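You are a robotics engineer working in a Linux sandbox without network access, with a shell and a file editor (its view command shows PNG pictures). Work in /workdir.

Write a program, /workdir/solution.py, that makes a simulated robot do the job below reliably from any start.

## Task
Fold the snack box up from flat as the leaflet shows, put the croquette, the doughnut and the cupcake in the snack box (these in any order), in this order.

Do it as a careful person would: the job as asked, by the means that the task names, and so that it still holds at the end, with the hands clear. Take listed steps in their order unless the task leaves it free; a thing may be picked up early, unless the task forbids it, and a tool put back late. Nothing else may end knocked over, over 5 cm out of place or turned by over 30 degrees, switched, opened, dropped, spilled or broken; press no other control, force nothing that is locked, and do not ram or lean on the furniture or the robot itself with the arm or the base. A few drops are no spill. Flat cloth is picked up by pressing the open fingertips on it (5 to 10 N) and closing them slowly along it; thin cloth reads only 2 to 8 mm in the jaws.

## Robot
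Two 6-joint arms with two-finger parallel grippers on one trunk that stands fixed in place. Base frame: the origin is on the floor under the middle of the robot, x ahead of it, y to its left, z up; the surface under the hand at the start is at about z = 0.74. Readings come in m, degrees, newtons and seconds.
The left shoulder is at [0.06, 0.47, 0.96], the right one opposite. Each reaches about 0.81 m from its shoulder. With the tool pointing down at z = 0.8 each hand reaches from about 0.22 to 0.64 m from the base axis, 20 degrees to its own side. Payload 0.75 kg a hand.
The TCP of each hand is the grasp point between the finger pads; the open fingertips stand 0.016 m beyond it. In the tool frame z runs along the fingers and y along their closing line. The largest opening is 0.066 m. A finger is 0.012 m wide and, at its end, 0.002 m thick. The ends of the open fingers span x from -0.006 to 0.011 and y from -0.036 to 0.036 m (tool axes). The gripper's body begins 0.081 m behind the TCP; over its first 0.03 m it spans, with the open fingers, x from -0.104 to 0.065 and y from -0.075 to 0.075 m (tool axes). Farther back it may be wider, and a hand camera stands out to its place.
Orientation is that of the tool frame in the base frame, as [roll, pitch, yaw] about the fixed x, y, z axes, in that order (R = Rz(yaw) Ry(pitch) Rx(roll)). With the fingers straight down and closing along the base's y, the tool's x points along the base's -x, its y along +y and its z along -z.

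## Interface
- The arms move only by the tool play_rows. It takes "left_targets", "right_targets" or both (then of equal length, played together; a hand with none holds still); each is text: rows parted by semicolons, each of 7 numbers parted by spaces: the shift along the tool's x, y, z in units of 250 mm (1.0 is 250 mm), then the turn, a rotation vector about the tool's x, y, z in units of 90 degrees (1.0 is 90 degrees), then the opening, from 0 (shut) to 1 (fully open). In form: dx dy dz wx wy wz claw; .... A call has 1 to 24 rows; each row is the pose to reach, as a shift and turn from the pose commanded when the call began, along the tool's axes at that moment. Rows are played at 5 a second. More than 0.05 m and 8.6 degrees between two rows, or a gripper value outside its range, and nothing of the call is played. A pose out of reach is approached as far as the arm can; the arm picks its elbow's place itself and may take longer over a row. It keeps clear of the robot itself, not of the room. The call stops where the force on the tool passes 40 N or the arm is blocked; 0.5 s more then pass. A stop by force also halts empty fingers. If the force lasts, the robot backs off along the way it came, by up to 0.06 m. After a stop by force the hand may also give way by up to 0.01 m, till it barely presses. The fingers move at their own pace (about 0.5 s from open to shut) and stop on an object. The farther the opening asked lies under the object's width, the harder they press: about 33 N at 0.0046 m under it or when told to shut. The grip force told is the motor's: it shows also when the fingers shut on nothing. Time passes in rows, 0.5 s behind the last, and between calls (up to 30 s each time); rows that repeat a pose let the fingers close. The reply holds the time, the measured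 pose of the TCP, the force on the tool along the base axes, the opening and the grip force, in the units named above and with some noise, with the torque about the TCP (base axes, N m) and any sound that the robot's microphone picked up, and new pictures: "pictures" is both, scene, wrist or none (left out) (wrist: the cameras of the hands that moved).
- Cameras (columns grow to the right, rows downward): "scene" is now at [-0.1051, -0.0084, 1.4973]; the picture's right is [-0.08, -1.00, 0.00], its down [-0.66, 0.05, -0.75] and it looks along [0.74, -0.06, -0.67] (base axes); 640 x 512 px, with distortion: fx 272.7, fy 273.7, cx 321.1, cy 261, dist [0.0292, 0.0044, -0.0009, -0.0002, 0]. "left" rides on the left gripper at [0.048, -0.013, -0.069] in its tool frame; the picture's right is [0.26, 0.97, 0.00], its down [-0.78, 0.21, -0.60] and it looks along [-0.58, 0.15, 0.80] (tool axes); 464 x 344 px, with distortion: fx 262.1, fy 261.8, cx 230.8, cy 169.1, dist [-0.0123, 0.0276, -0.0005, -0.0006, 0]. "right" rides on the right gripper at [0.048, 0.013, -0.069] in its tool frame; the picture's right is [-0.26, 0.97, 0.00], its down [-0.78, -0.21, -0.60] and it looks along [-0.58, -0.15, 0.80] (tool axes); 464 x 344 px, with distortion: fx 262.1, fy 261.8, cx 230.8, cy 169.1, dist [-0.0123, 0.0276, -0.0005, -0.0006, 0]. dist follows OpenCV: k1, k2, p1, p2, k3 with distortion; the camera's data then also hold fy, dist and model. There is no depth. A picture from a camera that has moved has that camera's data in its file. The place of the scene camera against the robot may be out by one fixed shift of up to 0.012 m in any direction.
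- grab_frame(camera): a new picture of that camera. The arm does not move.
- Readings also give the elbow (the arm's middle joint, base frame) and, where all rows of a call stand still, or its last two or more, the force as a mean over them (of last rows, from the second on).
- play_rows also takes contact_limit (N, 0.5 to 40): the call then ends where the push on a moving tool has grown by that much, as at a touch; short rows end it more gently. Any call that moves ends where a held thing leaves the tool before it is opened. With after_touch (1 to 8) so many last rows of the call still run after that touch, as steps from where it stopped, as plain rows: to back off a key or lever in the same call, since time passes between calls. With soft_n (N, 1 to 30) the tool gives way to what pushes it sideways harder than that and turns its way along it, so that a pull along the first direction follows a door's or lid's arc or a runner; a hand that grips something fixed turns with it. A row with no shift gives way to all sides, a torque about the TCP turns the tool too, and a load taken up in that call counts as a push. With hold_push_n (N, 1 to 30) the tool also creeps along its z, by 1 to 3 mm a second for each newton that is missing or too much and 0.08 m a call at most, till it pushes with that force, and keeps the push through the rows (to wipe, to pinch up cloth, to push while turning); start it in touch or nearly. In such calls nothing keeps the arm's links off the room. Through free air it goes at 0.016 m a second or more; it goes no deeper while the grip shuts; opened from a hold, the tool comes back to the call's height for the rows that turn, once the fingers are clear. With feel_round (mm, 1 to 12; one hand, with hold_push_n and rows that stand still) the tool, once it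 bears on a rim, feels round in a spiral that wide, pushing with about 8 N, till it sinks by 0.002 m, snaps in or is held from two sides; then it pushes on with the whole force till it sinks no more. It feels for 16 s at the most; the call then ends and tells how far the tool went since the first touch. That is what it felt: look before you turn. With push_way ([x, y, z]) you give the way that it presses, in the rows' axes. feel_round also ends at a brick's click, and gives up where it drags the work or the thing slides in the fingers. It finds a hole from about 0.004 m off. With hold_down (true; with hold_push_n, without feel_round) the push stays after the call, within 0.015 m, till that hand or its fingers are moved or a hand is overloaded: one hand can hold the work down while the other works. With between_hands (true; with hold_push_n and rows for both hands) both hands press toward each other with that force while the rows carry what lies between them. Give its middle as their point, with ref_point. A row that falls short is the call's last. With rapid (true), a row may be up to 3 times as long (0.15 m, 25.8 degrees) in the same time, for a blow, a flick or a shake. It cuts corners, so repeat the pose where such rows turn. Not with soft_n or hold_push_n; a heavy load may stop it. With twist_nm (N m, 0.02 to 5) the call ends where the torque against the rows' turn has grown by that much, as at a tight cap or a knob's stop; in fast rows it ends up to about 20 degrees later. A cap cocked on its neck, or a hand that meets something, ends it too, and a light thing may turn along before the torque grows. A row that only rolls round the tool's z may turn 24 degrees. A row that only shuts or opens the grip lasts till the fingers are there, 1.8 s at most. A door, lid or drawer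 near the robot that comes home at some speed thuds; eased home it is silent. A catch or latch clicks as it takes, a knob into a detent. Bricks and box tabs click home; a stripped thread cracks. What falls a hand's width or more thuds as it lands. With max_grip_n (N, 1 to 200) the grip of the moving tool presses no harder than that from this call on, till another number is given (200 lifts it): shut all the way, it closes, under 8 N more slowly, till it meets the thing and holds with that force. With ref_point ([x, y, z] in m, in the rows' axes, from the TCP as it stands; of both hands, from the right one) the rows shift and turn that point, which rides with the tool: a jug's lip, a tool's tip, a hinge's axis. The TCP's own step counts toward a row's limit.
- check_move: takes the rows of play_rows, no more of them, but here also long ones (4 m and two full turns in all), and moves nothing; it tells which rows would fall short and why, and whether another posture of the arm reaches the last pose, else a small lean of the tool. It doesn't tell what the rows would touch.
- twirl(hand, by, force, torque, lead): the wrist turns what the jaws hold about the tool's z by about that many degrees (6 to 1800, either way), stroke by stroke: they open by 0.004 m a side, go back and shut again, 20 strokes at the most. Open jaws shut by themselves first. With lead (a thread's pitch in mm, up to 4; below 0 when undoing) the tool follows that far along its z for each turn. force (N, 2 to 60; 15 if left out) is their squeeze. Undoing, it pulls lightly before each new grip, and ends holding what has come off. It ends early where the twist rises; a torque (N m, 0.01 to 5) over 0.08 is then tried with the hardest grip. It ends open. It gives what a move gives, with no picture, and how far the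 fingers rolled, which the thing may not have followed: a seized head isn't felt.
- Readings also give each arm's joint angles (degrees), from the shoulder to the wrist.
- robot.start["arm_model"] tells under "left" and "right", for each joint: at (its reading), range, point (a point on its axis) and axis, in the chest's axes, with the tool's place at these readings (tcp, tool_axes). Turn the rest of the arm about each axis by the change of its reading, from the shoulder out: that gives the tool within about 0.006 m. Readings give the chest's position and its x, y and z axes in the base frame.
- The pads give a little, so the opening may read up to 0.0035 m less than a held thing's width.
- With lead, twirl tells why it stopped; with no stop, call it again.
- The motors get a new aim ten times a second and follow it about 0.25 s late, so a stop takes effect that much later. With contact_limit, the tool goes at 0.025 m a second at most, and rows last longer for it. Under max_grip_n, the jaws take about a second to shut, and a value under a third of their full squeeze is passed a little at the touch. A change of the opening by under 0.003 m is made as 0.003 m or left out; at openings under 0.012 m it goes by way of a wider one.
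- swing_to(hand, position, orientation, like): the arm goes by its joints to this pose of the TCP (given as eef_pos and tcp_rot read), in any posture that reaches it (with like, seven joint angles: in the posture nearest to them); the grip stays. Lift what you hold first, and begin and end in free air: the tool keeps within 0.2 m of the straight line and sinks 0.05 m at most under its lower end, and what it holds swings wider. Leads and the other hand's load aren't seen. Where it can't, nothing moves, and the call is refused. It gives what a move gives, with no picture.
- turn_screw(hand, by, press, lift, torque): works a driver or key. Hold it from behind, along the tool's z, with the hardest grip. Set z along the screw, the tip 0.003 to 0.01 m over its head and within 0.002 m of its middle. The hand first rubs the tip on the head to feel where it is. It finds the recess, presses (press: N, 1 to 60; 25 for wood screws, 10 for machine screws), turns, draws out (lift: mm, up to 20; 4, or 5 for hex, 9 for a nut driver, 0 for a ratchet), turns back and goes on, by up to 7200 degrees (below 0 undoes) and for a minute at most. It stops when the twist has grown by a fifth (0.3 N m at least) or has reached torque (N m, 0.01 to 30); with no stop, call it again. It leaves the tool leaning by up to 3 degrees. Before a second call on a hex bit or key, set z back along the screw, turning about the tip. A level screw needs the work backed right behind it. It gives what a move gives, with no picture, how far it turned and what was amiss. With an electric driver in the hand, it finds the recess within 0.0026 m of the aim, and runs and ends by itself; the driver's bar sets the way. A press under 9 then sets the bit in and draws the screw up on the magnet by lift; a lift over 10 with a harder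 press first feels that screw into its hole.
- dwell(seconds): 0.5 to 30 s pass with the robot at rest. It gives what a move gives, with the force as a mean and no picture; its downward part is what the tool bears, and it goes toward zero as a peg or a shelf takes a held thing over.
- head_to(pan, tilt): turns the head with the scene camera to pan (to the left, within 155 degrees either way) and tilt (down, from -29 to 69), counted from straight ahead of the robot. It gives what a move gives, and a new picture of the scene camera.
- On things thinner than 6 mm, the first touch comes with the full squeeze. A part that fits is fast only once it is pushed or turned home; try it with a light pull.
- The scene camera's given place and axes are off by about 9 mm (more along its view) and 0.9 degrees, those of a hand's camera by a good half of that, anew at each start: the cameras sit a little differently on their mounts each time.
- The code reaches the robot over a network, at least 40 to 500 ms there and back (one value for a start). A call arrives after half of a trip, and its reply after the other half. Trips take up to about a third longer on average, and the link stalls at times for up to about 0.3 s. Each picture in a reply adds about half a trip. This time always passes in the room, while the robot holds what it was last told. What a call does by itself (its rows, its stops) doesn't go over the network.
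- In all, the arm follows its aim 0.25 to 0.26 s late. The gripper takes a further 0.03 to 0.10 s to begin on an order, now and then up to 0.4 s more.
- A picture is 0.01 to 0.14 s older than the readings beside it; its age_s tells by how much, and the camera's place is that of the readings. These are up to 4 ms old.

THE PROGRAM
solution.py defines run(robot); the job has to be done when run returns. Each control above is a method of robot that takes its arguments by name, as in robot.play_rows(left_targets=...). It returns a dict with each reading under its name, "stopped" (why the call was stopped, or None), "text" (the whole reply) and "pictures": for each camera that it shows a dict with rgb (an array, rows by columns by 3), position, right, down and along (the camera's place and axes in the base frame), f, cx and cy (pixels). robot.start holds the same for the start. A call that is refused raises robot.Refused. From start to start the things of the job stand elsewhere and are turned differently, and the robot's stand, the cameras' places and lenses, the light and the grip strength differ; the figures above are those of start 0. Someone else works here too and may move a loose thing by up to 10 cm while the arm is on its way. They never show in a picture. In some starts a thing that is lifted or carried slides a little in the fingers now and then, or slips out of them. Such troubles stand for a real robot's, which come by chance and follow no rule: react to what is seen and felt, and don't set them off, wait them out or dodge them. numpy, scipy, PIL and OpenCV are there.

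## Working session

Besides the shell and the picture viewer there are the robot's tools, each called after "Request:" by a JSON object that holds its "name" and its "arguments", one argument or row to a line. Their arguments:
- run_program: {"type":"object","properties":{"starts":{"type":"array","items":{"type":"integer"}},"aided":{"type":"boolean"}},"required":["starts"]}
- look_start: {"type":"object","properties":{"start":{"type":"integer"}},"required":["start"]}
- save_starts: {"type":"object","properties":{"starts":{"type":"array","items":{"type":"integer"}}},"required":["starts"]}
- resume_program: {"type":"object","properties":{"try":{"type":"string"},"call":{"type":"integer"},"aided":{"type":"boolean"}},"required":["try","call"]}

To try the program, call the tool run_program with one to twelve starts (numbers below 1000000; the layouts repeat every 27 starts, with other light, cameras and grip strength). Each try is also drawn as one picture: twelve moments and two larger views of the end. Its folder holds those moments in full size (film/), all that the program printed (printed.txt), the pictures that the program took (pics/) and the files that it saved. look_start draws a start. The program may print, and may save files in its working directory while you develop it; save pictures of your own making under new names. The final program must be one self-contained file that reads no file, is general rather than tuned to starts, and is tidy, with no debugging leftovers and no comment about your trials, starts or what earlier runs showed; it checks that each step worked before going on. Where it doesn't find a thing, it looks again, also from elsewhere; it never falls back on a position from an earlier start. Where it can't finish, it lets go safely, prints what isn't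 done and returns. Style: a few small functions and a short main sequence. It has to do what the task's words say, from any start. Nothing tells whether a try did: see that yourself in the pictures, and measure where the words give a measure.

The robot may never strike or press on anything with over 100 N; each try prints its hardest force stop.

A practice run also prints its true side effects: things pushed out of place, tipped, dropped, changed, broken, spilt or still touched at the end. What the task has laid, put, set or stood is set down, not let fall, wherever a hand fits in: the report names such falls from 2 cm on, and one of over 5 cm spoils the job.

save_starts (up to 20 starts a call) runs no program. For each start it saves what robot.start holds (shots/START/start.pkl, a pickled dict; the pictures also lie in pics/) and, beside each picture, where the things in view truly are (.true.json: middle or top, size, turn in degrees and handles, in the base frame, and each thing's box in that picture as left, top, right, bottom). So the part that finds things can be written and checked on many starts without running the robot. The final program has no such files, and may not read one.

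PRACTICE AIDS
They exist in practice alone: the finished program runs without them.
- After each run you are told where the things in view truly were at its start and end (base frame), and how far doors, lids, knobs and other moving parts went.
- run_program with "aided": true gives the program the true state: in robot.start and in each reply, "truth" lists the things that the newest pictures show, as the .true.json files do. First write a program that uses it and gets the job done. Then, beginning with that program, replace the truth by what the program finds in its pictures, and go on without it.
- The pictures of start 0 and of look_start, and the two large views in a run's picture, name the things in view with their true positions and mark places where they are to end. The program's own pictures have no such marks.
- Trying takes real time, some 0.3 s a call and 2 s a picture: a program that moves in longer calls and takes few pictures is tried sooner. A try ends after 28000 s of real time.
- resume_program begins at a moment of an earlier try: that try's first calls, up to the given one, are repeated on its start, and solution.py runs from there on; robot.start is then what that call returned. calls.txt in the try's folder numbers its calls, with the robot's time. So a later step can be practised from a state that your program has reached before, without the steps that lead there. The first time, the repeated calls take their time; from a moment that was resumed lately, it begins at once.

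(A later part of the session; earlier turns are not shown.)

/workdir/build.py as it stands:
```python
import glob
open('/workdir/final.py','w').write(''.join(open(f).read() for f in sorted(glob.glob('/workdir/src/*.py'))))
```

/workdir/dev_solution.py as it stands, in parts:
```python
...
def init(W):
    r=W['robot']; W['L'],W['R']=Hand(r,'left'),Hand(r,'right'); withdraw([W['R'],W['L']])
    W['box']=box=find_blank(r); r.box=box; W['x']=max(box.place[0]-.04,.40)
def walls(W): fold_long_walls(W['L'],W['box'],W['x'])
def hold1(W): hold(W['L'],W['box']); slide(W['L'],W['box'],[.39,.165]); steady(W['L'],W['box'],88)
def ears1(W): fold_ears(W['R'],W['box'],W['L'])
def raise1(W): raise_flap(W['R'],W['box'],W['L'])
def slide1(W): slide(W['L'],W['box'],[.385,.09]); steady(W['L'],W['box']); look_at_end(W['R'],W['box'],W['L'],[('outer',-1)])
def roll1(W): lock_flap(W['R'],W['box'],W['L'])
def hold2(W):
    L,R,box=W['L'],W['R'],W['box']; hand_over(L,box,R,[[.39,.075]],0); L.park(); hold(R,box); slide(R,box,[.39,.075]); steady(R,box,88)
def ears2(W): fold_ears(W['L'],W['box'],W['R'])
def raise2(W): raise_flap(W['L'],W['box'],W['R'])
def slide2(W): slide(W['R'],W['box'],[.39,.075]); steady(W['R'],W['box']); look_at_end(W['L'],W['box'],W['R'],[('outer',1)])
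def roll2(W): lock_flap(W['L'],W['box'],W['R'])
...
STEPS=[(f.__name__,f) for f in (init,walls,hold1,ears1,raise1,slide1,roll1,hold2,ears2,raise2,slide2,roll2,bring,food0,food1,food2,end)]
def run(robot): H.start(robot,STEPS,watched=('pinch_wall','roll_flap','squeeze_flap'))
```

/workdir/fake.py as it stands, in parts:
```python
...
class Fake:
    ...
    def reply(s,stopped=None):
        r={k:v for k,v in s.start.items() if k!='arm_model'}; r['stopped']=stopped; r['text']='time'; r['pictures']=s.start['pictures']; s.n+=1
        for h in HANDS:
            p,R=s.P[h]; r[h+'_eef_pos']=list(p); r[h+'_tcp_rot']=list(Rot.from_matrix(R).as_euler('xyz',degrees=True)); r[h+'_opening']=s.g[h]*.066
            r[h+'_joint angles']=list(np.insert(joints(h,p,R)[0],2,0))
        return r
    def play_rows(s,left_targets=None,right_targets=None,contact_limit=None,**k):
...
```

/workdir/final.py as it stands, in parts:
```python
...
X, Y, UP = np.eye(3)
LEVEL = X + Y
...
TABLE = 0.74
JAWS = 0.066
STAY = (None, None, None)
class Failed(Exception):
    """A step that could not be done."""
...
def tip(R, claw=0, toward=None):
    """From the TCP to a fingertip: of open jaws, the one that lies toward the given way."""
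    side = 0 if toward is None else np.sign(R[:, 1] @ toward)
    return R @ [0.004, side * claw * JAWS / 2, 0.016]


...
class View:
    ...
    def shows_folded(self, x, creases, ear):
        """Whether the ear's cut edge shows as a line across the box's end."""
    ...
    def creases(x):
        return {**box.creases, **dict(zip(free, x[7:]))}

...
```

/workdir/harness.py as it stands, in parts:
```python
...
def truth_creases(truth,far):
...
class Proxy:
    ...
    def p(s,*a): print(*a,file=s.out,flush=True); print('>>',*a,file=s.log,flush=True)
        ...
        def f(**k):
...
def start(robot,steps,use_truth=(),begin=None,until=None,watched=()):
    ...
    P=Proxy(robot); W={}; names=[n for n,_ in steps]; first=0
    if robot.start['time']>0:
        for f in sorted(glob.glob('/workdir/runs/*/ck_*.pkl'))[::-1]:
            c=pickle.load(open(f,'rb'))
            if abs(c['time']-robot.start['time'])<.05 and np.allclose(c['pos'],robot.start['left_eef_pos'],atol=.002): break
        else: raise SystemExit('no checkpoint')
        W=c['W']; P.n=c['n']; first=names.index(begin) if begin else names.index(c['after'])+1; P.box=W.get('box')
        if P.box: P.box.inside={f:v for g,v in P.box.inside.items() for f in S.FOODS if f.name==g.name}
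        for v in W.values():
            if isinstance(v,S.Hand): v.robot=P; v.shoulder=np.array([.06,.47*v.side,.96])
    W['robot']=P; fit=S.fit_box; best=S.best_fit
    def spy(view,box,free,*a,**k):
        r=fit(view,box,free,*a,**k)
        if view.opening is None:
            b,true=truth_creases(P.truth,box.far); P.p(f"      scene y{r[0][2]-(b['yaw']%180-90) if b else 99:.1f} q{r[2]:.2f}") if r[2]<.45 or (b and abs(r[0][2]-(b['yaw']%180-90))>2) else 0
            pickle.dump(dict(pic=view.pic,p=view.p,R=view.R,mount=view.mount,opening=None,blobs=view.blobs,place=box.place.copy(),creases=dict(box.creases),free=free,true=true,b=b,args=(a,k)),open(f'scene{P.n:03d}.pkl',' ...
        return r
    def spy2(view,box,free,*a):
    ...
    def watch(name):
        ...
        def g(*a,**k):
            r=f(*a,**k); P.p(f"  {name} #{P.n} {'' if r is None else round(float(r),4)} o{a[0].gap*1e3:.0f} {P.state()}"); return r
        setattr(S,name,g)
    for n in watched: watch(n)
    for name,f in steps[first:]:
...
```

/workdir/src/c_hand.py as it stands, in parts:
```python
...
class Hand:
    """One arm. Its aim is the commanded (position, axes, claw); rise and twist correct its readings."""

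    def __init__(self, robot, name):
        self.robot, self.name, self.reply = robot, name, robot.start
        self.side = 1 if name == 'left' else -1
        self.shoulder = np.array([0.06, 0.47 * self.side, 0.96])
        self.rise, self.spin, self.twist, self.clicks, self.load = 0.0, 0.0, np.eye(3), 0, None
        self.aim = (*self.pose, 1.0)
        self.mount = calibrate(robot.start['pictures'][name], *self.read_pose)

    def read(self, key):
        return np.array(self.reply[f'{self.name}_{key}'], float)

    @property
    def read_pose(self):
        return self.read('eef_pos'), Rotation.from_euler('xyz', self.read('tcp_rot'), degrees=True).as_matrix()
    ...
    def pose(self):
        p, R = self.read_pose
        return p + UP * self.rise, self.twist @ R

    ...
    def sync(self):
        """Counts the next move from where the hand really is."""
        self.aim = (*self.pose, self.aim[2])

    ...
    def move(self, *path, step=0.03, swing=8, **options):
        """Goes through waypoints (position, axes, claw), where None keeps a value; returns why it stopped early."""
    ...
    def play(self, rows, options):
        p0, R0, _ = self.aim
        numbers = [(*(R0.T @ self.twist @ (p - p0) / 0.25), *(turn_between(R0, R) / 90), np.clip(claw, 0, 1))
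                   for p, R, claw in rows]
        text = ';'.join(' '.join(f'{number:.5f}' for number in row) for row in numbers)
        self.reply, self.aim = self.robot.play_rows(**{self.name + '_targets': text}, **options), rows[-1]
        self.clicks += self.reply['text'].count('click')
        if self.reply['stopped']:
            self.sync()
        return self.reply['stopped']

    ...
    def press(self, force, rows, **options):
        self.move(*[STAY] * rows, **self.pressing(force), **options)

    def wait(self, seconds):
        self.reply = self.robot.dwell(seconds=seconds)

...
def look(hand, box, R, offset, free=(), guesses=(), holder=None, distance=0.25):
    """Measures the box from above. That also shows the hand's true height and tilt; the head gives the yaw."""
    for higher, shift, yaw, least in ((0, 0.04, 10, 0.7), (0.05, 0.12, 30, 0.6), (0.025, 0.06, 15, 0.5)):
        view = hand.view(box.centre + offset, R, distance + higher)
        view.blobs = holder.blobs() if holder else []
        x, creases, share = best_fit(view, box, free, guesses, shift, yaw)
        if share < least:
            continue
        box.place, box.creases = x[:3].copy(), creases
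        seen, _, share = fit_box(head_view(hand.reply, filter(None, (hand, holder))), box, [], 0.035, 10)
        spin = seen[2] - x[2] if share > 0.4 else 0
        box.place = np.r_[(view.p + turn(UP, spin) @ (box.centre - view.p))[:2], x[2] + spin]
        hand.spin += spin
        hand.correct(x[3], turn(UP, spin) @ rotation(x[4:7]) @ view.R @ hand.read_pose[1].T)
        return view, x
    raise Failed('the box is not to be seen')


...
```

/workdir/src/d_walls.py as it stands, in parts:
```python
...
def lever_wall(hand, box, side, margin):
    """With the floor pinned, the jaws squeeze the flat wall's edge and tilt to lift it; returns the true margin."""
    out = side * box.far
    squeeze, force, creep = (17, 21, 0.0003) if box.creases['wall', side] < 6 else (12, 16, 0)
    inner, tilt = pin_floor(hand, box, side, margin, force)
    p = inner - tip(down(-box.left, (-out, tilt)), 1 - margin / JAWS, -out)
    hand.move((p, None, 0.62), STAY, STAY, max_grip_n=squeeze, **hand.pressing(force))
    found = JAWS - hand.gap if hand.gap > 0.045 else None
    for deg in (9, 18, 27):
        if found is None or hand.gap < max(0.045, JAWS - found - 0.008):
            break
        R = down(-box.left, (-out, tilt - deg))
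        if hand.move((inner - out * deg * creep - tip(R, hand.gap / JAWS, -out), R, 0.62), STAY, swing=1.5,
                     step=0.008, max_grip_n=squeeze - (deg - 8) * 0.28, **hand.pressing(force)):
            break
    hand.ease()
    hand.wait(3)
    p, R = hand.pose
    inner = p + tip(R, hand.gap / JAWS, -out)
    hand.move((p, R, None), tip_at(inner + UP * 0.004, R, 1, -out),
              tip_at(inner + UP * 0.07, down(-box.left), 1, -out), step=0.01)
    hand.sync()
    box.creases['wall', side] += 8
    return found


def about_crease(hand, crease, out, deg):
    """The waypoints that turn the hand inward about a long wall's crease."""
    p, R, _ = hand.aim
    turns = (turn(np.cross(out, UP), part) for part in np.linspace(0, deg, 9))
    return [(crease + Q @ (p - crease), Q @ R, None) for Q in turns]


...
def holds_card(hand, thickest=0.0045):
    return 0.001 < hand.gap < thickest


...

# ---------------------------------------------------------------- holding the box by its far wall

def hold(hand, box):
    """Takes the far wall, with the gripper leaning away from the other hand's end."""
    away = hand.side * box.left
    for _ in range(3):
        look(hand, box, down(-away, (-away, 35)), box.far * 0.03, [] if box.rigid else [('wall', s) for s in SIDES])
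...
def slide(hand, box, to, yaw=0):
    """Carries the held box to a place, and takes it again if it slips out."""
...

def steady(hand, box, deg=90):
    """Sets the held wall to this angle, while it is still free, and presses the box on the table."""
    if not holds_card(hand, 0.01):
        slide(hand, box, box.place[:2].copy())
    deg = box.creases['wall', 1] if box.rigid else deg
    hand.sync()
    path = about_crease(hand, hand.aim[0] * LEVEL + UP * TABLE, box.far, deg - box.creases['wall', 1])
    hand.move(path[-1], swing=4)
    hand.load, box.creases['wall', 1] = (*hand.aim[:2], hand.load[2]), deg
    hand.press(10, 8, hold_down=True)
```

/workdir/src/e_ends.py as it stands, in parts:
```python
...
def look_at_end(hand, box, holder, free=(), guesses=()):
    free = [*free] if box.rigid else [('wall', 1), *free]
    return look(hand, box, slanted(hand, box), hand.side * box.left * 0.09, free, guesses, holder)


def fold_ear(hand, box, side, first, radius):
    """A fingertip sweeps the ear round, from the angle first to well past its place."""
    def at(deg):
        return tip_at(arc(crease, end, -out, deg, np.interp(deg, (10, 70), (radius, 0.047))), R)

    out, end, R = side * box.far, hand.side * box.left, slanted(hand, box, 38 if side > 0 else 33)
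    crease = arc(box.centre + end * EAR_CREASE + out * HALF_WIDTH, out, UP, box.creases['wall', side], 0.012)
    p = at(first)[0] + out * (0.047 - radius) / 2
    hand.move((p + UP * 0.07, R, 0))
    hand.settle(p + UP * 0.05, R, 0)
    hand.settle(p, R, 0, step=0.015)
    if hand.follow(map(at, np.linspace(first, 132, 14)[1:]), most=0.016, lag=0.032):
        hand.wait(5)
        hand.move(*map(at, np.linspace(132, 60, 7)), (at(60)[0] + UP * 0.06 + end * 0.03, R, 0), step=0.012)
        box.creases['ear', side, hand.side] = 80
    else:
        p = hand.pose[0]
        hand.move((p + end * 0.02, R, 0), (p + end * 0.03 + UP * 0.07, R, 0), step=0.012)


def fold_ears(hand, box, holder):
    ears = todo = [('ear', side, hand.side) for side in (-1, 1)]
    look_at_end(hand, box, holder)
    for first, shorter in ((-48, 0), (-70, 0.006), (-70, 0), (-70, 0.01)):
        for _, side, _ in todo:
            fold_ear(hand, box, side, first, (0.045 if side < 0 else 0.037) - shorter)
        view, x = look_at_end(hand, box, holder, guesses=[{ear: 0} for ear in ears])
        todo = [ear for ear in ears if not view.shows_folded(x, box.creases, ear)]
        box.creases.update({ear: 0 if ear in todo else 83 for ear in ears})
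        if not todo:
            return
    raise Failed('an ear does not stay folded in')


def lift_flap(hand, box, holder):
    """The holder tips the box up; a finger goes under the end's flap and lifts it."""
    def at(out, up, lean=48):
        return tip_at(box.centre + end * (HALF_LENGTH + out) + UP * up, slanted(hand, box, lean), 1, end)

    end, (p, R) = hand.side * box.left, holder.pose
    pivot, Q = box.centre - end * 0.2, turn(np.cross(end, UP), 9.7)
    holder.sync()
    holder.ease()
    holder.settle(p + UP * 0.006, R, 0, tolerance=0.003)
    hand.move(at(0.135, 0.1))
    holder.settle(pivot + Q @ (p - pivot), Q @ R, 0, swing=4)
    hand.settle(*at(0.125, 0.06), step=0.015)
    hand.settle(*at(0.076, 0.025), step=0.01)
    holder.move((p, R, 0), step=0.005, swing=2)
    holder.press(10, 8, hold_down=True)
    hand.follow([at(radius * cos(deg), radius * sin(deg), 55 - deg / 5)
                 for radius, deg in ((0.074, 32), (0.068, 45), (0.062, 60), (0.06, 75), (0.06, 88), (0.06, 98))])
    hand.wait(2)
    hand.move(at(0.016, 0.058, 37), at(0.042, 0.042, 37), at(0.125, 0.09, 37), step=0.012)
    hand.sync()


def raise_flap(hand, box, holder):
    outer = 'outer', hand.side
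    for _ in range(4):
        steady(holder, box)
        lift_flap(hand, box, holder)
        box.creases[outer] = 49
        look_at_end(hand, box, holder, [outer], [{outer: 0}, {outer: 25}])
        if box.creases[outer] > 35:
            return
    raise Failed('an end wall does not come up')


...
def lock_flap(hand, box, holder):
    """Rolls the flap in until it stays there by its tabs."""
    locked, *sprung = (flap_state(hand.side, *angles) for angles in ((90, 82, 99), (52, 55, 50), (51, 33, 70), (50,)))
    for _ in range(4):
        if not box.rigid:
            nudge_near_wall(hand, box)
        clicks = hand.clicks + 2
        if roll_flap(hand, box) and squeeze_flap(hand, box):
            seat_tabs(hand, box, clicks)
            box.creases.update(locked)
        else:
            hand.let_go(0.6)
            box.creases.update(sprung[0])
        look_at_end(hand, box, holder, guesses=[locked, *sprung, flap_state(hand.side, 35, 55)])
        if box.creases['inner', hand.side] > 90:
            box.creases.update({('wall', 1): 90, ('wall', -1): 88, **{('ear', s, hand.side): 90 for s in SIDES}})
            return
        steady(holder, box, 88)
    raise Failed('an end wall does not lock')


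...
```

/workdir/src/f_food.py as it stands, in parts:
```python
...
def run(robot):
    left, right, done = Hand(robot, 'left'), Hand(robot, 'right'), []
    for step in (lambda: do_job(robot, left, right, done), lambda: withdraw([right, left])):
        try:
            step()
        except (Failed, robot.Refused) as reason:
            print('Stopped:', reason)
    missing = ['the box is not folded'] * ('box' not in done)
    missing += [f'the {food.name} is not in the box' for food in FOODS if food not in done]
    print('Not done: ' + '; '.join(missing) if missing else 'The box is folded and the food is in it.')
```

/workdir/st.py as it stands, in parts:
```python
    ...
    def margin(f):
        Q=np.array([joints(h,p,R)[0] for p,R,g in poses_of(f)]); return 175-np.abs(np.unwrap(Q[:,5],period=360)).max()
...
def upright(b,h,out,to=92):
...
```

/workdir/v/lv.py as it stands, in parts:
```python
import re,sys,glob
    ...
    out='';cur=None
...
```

View /tmp/a.png

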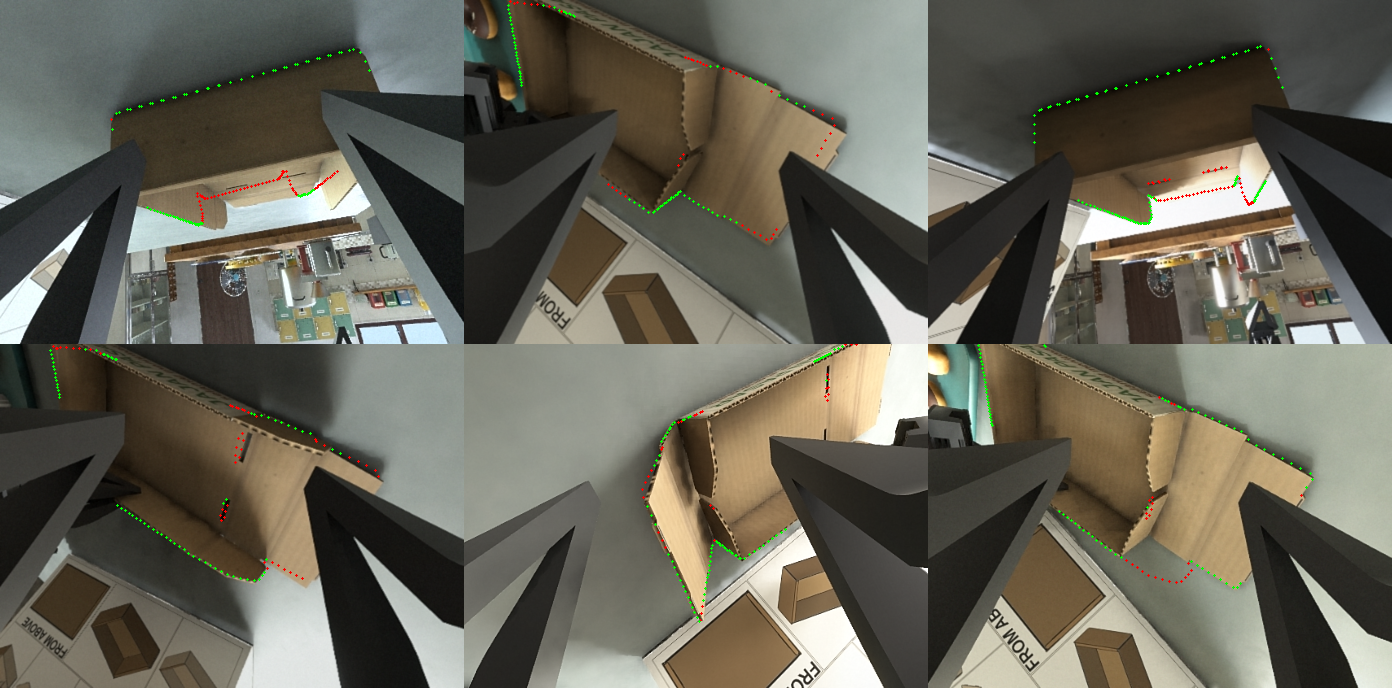

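```bash
cd /workdir; cp -r src src_076; python3 - <<'EOF'
import re
def sub(f,a,b,n=1):
    s=open('/workdir/src/'+f).read(); assert s.count(a)>=1,(f,a); 
    assert n==0 or s.count(a)==n,(f,a,s.count(a)); open('/workdir/src/'+f,'w').write(s.replace(a,b))
sub('c_hand.py','''    """One arm. Its aim is the commanded (position, axes, claw); rise and twist correct its readings."""

    def __init__(self, robot, name):
        self.robot, self.name, self.reply = robot, name, robot.start
''','''    """One arm. Its aim is the commanded (position, axes, claw); rise and twist correct its readings.

    Both hands share the reply, which always holds the newest readings.
    """

    def __init__(self, robot, name, reply):
        self.robot, self.name, self.reply = robot, name, reply
''')
sub('c_hand.py','''        self.reply, self.aim = self.robot.play_rows(**{self.name + '_targets': text}, **options), rows[-1]
''','''        self.reply.update(self.robot.play_rows(**{self.name + '_targets': text}, **options))
        self.aim = rows[-1]
''')
sub('c_hand.py','self.reply = self.robot.dwell(seconds=seconds)','self.reply.update(self.robot.dwell(seconds=seconds))')
sub('c_hand.py','((0, 0.04, 10, 0.7), (0.05, 0.12, 30, 0.6), (0.025, 0.06, 15, 0.5))','((0, 0.04, 10, 0.72), (0.05, 0.12, 30, 0.68), (0.025, 0.06, 15, 0.56))')
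sub('d_walls.py','''    """With the floor pinned, the jaws squeeze the flat wall's edge and tilt to lift it; returns the true margin."""
''','''    """With the floor pinned, the jaws squeeze the flat wall's edge and tilt to lift it; returns the true margin.

    The jaws stay wider than the wall, since a fingertip that slides into the crease can get wedged there.
    """
''')
sub('d_walls.py','''hand.gap < max(0.045, JAWS - found - 0.008):''','''hand.gap < max(0.0486, JAWS - found - 0.008):''')
sub('d_walls.py','''tip(R, hand.gap / JAWS, -out), R, 0.62), STAY''','''tip(R, hand.gap / JAWS, -out), R, 0.725), STAY''')
s=open('/workdir/src/d_walls.py').read()
i=s.index('def steady(')
s=s[:i]+'''def held_angle(hand, box):
    closing = hand.pose[1][:, 1]
    return 90 + np.degrees(np.arcsin(closing[2] * np.sign(closing @ box.far)))


def steady(hand, box, deg=UPRIGHT):
    """Sets the held wall to this angle, while it is still free, and presses the box on the table."""
    if not holds_card(hand, 0.01):
        slide(hand, box, box.place[:2].copy())
    for _ in range(3):
        hand.sync()
        if not box.rigid:
            path = about_crease(hand, hand.aim[0] * LEVEL + UP * TABLE, box.far, deg - held_angle(hand, box))
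            hand.move(path[-1], swing=4)
            box.creases['wall', 1] = deg
        hand.press(10, 8, hold_down=True)
        if box.rigid or abs(deg - held_angle(hand, box)) < 1:
            return


'''
s=s.replace('''holding the box by its far wall

''','''holding the box by its far wall

UPRIGHT = 88.5


''')
open('/workdir/src/d_walls.py','w').write(s)
s=open('/workdir/src/e_ends.py').read()
i,j=s.index('def fold_ears('),s.index('def lift_flap(')
s=s[:i]+'''def fold_ear(hand, box, holder, side):
    ear = 'ear', side, hand.side
    for first, shorter in (-48, 0), (-70, 0.006), (-70, 0), (-70, 0.01):
        sweep_ear(hand, box, side, first, (0.045 if side < 0 else 0.037) - shorter)
        view, x = look_at_end(hand, box, holder, guesses=[{ear: 0}, {ear: 80}])
        box.creases[ear] = 83 if view.shows_folded(x, box.creases, ear) else 0
        if box.creases[ear]:
            return
    raise Failed('an ear does not stay folded in')


'''+s[j:]
s=s.replace('def fold_ear(hand, box, side, first, radius)','def sweep_ear(hand, box, side, first, radius)')
s=s.replace('''    for _ in range(4):
        if not box.rigid:
            nudge''','''    for aside in (0, -3.5, 3.5, 0):
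        steady(holder, box, UPRIGHT + aside)
        look_at_end(hand, box, holder, [('outer', hand.side)])
        if not box.rigid:
            nudge''')
s=s.replace('''        steady(holder, box, 88)
    raise Failed('an end wall does not lock')''','''    raise Failed('an end wall does not lock')''')
s=s.replace('''    steady(holder, box, 88)
    fold_ears(hand, box, holder)
''','''    steady(holder, box)
    look_at_end(hand, box, holder)
    for side in (-1, 1):
        fold_ear(hand, box, holder, side)
''')
s=s.replace('''    steady(holder, box)
    look_at_end(hand, box, holder, [('outer', hand.side)])
    lock_flap''','''    lock_flap''')
s=s.replace('''    """Rolls the flap in until it stays there by its tabs."""''','''    """Rolls the flap in until it stays there by its tabs; it only passes a held wall that is truly upright."""''')
open('/workdir/src/e_ends.py','w').write(s)
sub('f_food.py',"""    left, right, done = Hand(robot, 'left'), Hand(robot, 'right'), []
""","""    reply, done = dict(robot.start), []
    left, right = Hand(robot, 'left', reply), Hand(robot, 'right', reply)
""")
d=open('/workdir/dev_solution.py').read()
d=d.replace("W['L'],W['R']=Hand(r,'left'),Hand(r,'right')","reply=dict(r.start); W['L'],W['R']=Hand(r,'left',reply),Hand(r,'right',reply)")
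d=d.replace("steady(W['L'],W['box'],88)","S.steady(W['L'],W['box'])").replace("steady(R,box,88)","S.steady(R,box)")
d=d.replace("def ears1(W): fold_ears(W['R'],W['box'],W['L'])","def fold_ears(h,box,o): look_at_end(h,box,o); S.fold_ear(h,box,o,-1); S.fold_ear(h,box,o,1)\ndef ears1(W): fold_ears(W['R'],W['box'],W['L'])")
d=d.replace("; steady(W['L'],W['box']); look_at_end(W['R'],W['box'],W['L'],[('outer',-1)])","").replace("; steady(W['R'],W['box']); look_at_end(W['L'],W['box'],W['R'],[('outer',1)])","")
d=d.replace("'squeeze_flap')","'squeeze_flap','sweep_ear','steady')")
open('/workdir/dev_solution.py','w').write(d)
h=open('/workdir/harness.py').read()
h=h.replace("""r=f(*a,**k); P.p(""","""r=f(*a,**k)
            if name=='steady' and not a[1].rigid: P.p(f"  held {S.held_angle(a[0],a[1]):.1f} true {truth_creases(P.truth,a[1].far)[1].get(('wall',1),np.nan):.1f}"); return r
            P.p(""")
h=h.replace("""        for v in W.values():
            if isinstance(v,S.Hand): v.robot=P;""","""        shared=dict(robot.start)
        for v in W.values():
            if isinstance(v,S.Hand): v.robot=P; v.reply=shared;""")
open('/workdir/harness.py','w').write(h)
EOF
python3 build.py; cp dev_solution.py solution.py; python3 -c "import final"; grep -n "def lock_flap" -A45 src/e_ends.py
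```

```text
145:def lock_flap(hand, box, holder):
146-    """Rolls the flap in until it stays there by its tabs; it only passes a held wall that is truly upright."""
147-    locked, *sprung = (flap_state(hand.side, *angles) for angles in ((90, 82, 99), (52, 55, 50), (51, 33, 70), (50,)))
148-    for aside in (0, -3.5, 3.5, 0):
149-        steady(holder, box, UPRIGHT + aside)
150-        look_at_end(hand, box, holder, [('outer', hand.side)])
151-        if not box.rigid:
152-            nudge_near_wall(hand, box)
153-        clicks = hand.clicks + 2
154-        if roll_flap(hand, box) and squeeze_flap(hand, box):
155-            seat_tabs(hand, box, clicks)
156-            box.creases.update(locked)
157-        else:
158-            hand.let_go(0.6)
159-            box.creases.update(sprung[0])
160-        look_at_end(hand, box, holder, guesses=[locked, *sprung, flap_state(hand.side, 35, 55)])
161-        if box.creases['inner', hand.side] > 90:
162-            box.creases.update({('wall', 1): 90, ('wall', -1): 88, **{('ear', s, hand.side): 90 for s in SIDES}})
163-            return
164-    raise Failed('an end wall does not lock')
165-
166-
167-def fold_end(hand, box, holder, folding_spot, rolling_spot):
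168-    """Ears in, outer wall up and inner wall rolled in, while the other hand holds the box."""
169-    hold(holder, box)
170-    slide(holder, box, folding_spot)
171-    steady(holder, box)
172-    look_at_end(hand, box, holder)
173-    for side in (-1, 1):
174-        fold_ear(hand, box, holder, side)
175-    raise_flap(hand, box, holder)
176-    slide(holder, box, rolling_spot)
177-    lock_flap(hand, box, holder)
178-
179-
180-def hand_over(holder, box, other, spots, yaw):
181-    """The holder slides the box through these spots and leaves it; the other hand keeps out of the way."""
182-    other.park()
183-    for spot in spots:
184-        slide(holder, box, spot, yaw)
185-    holder.let_go()
186-
187-
```

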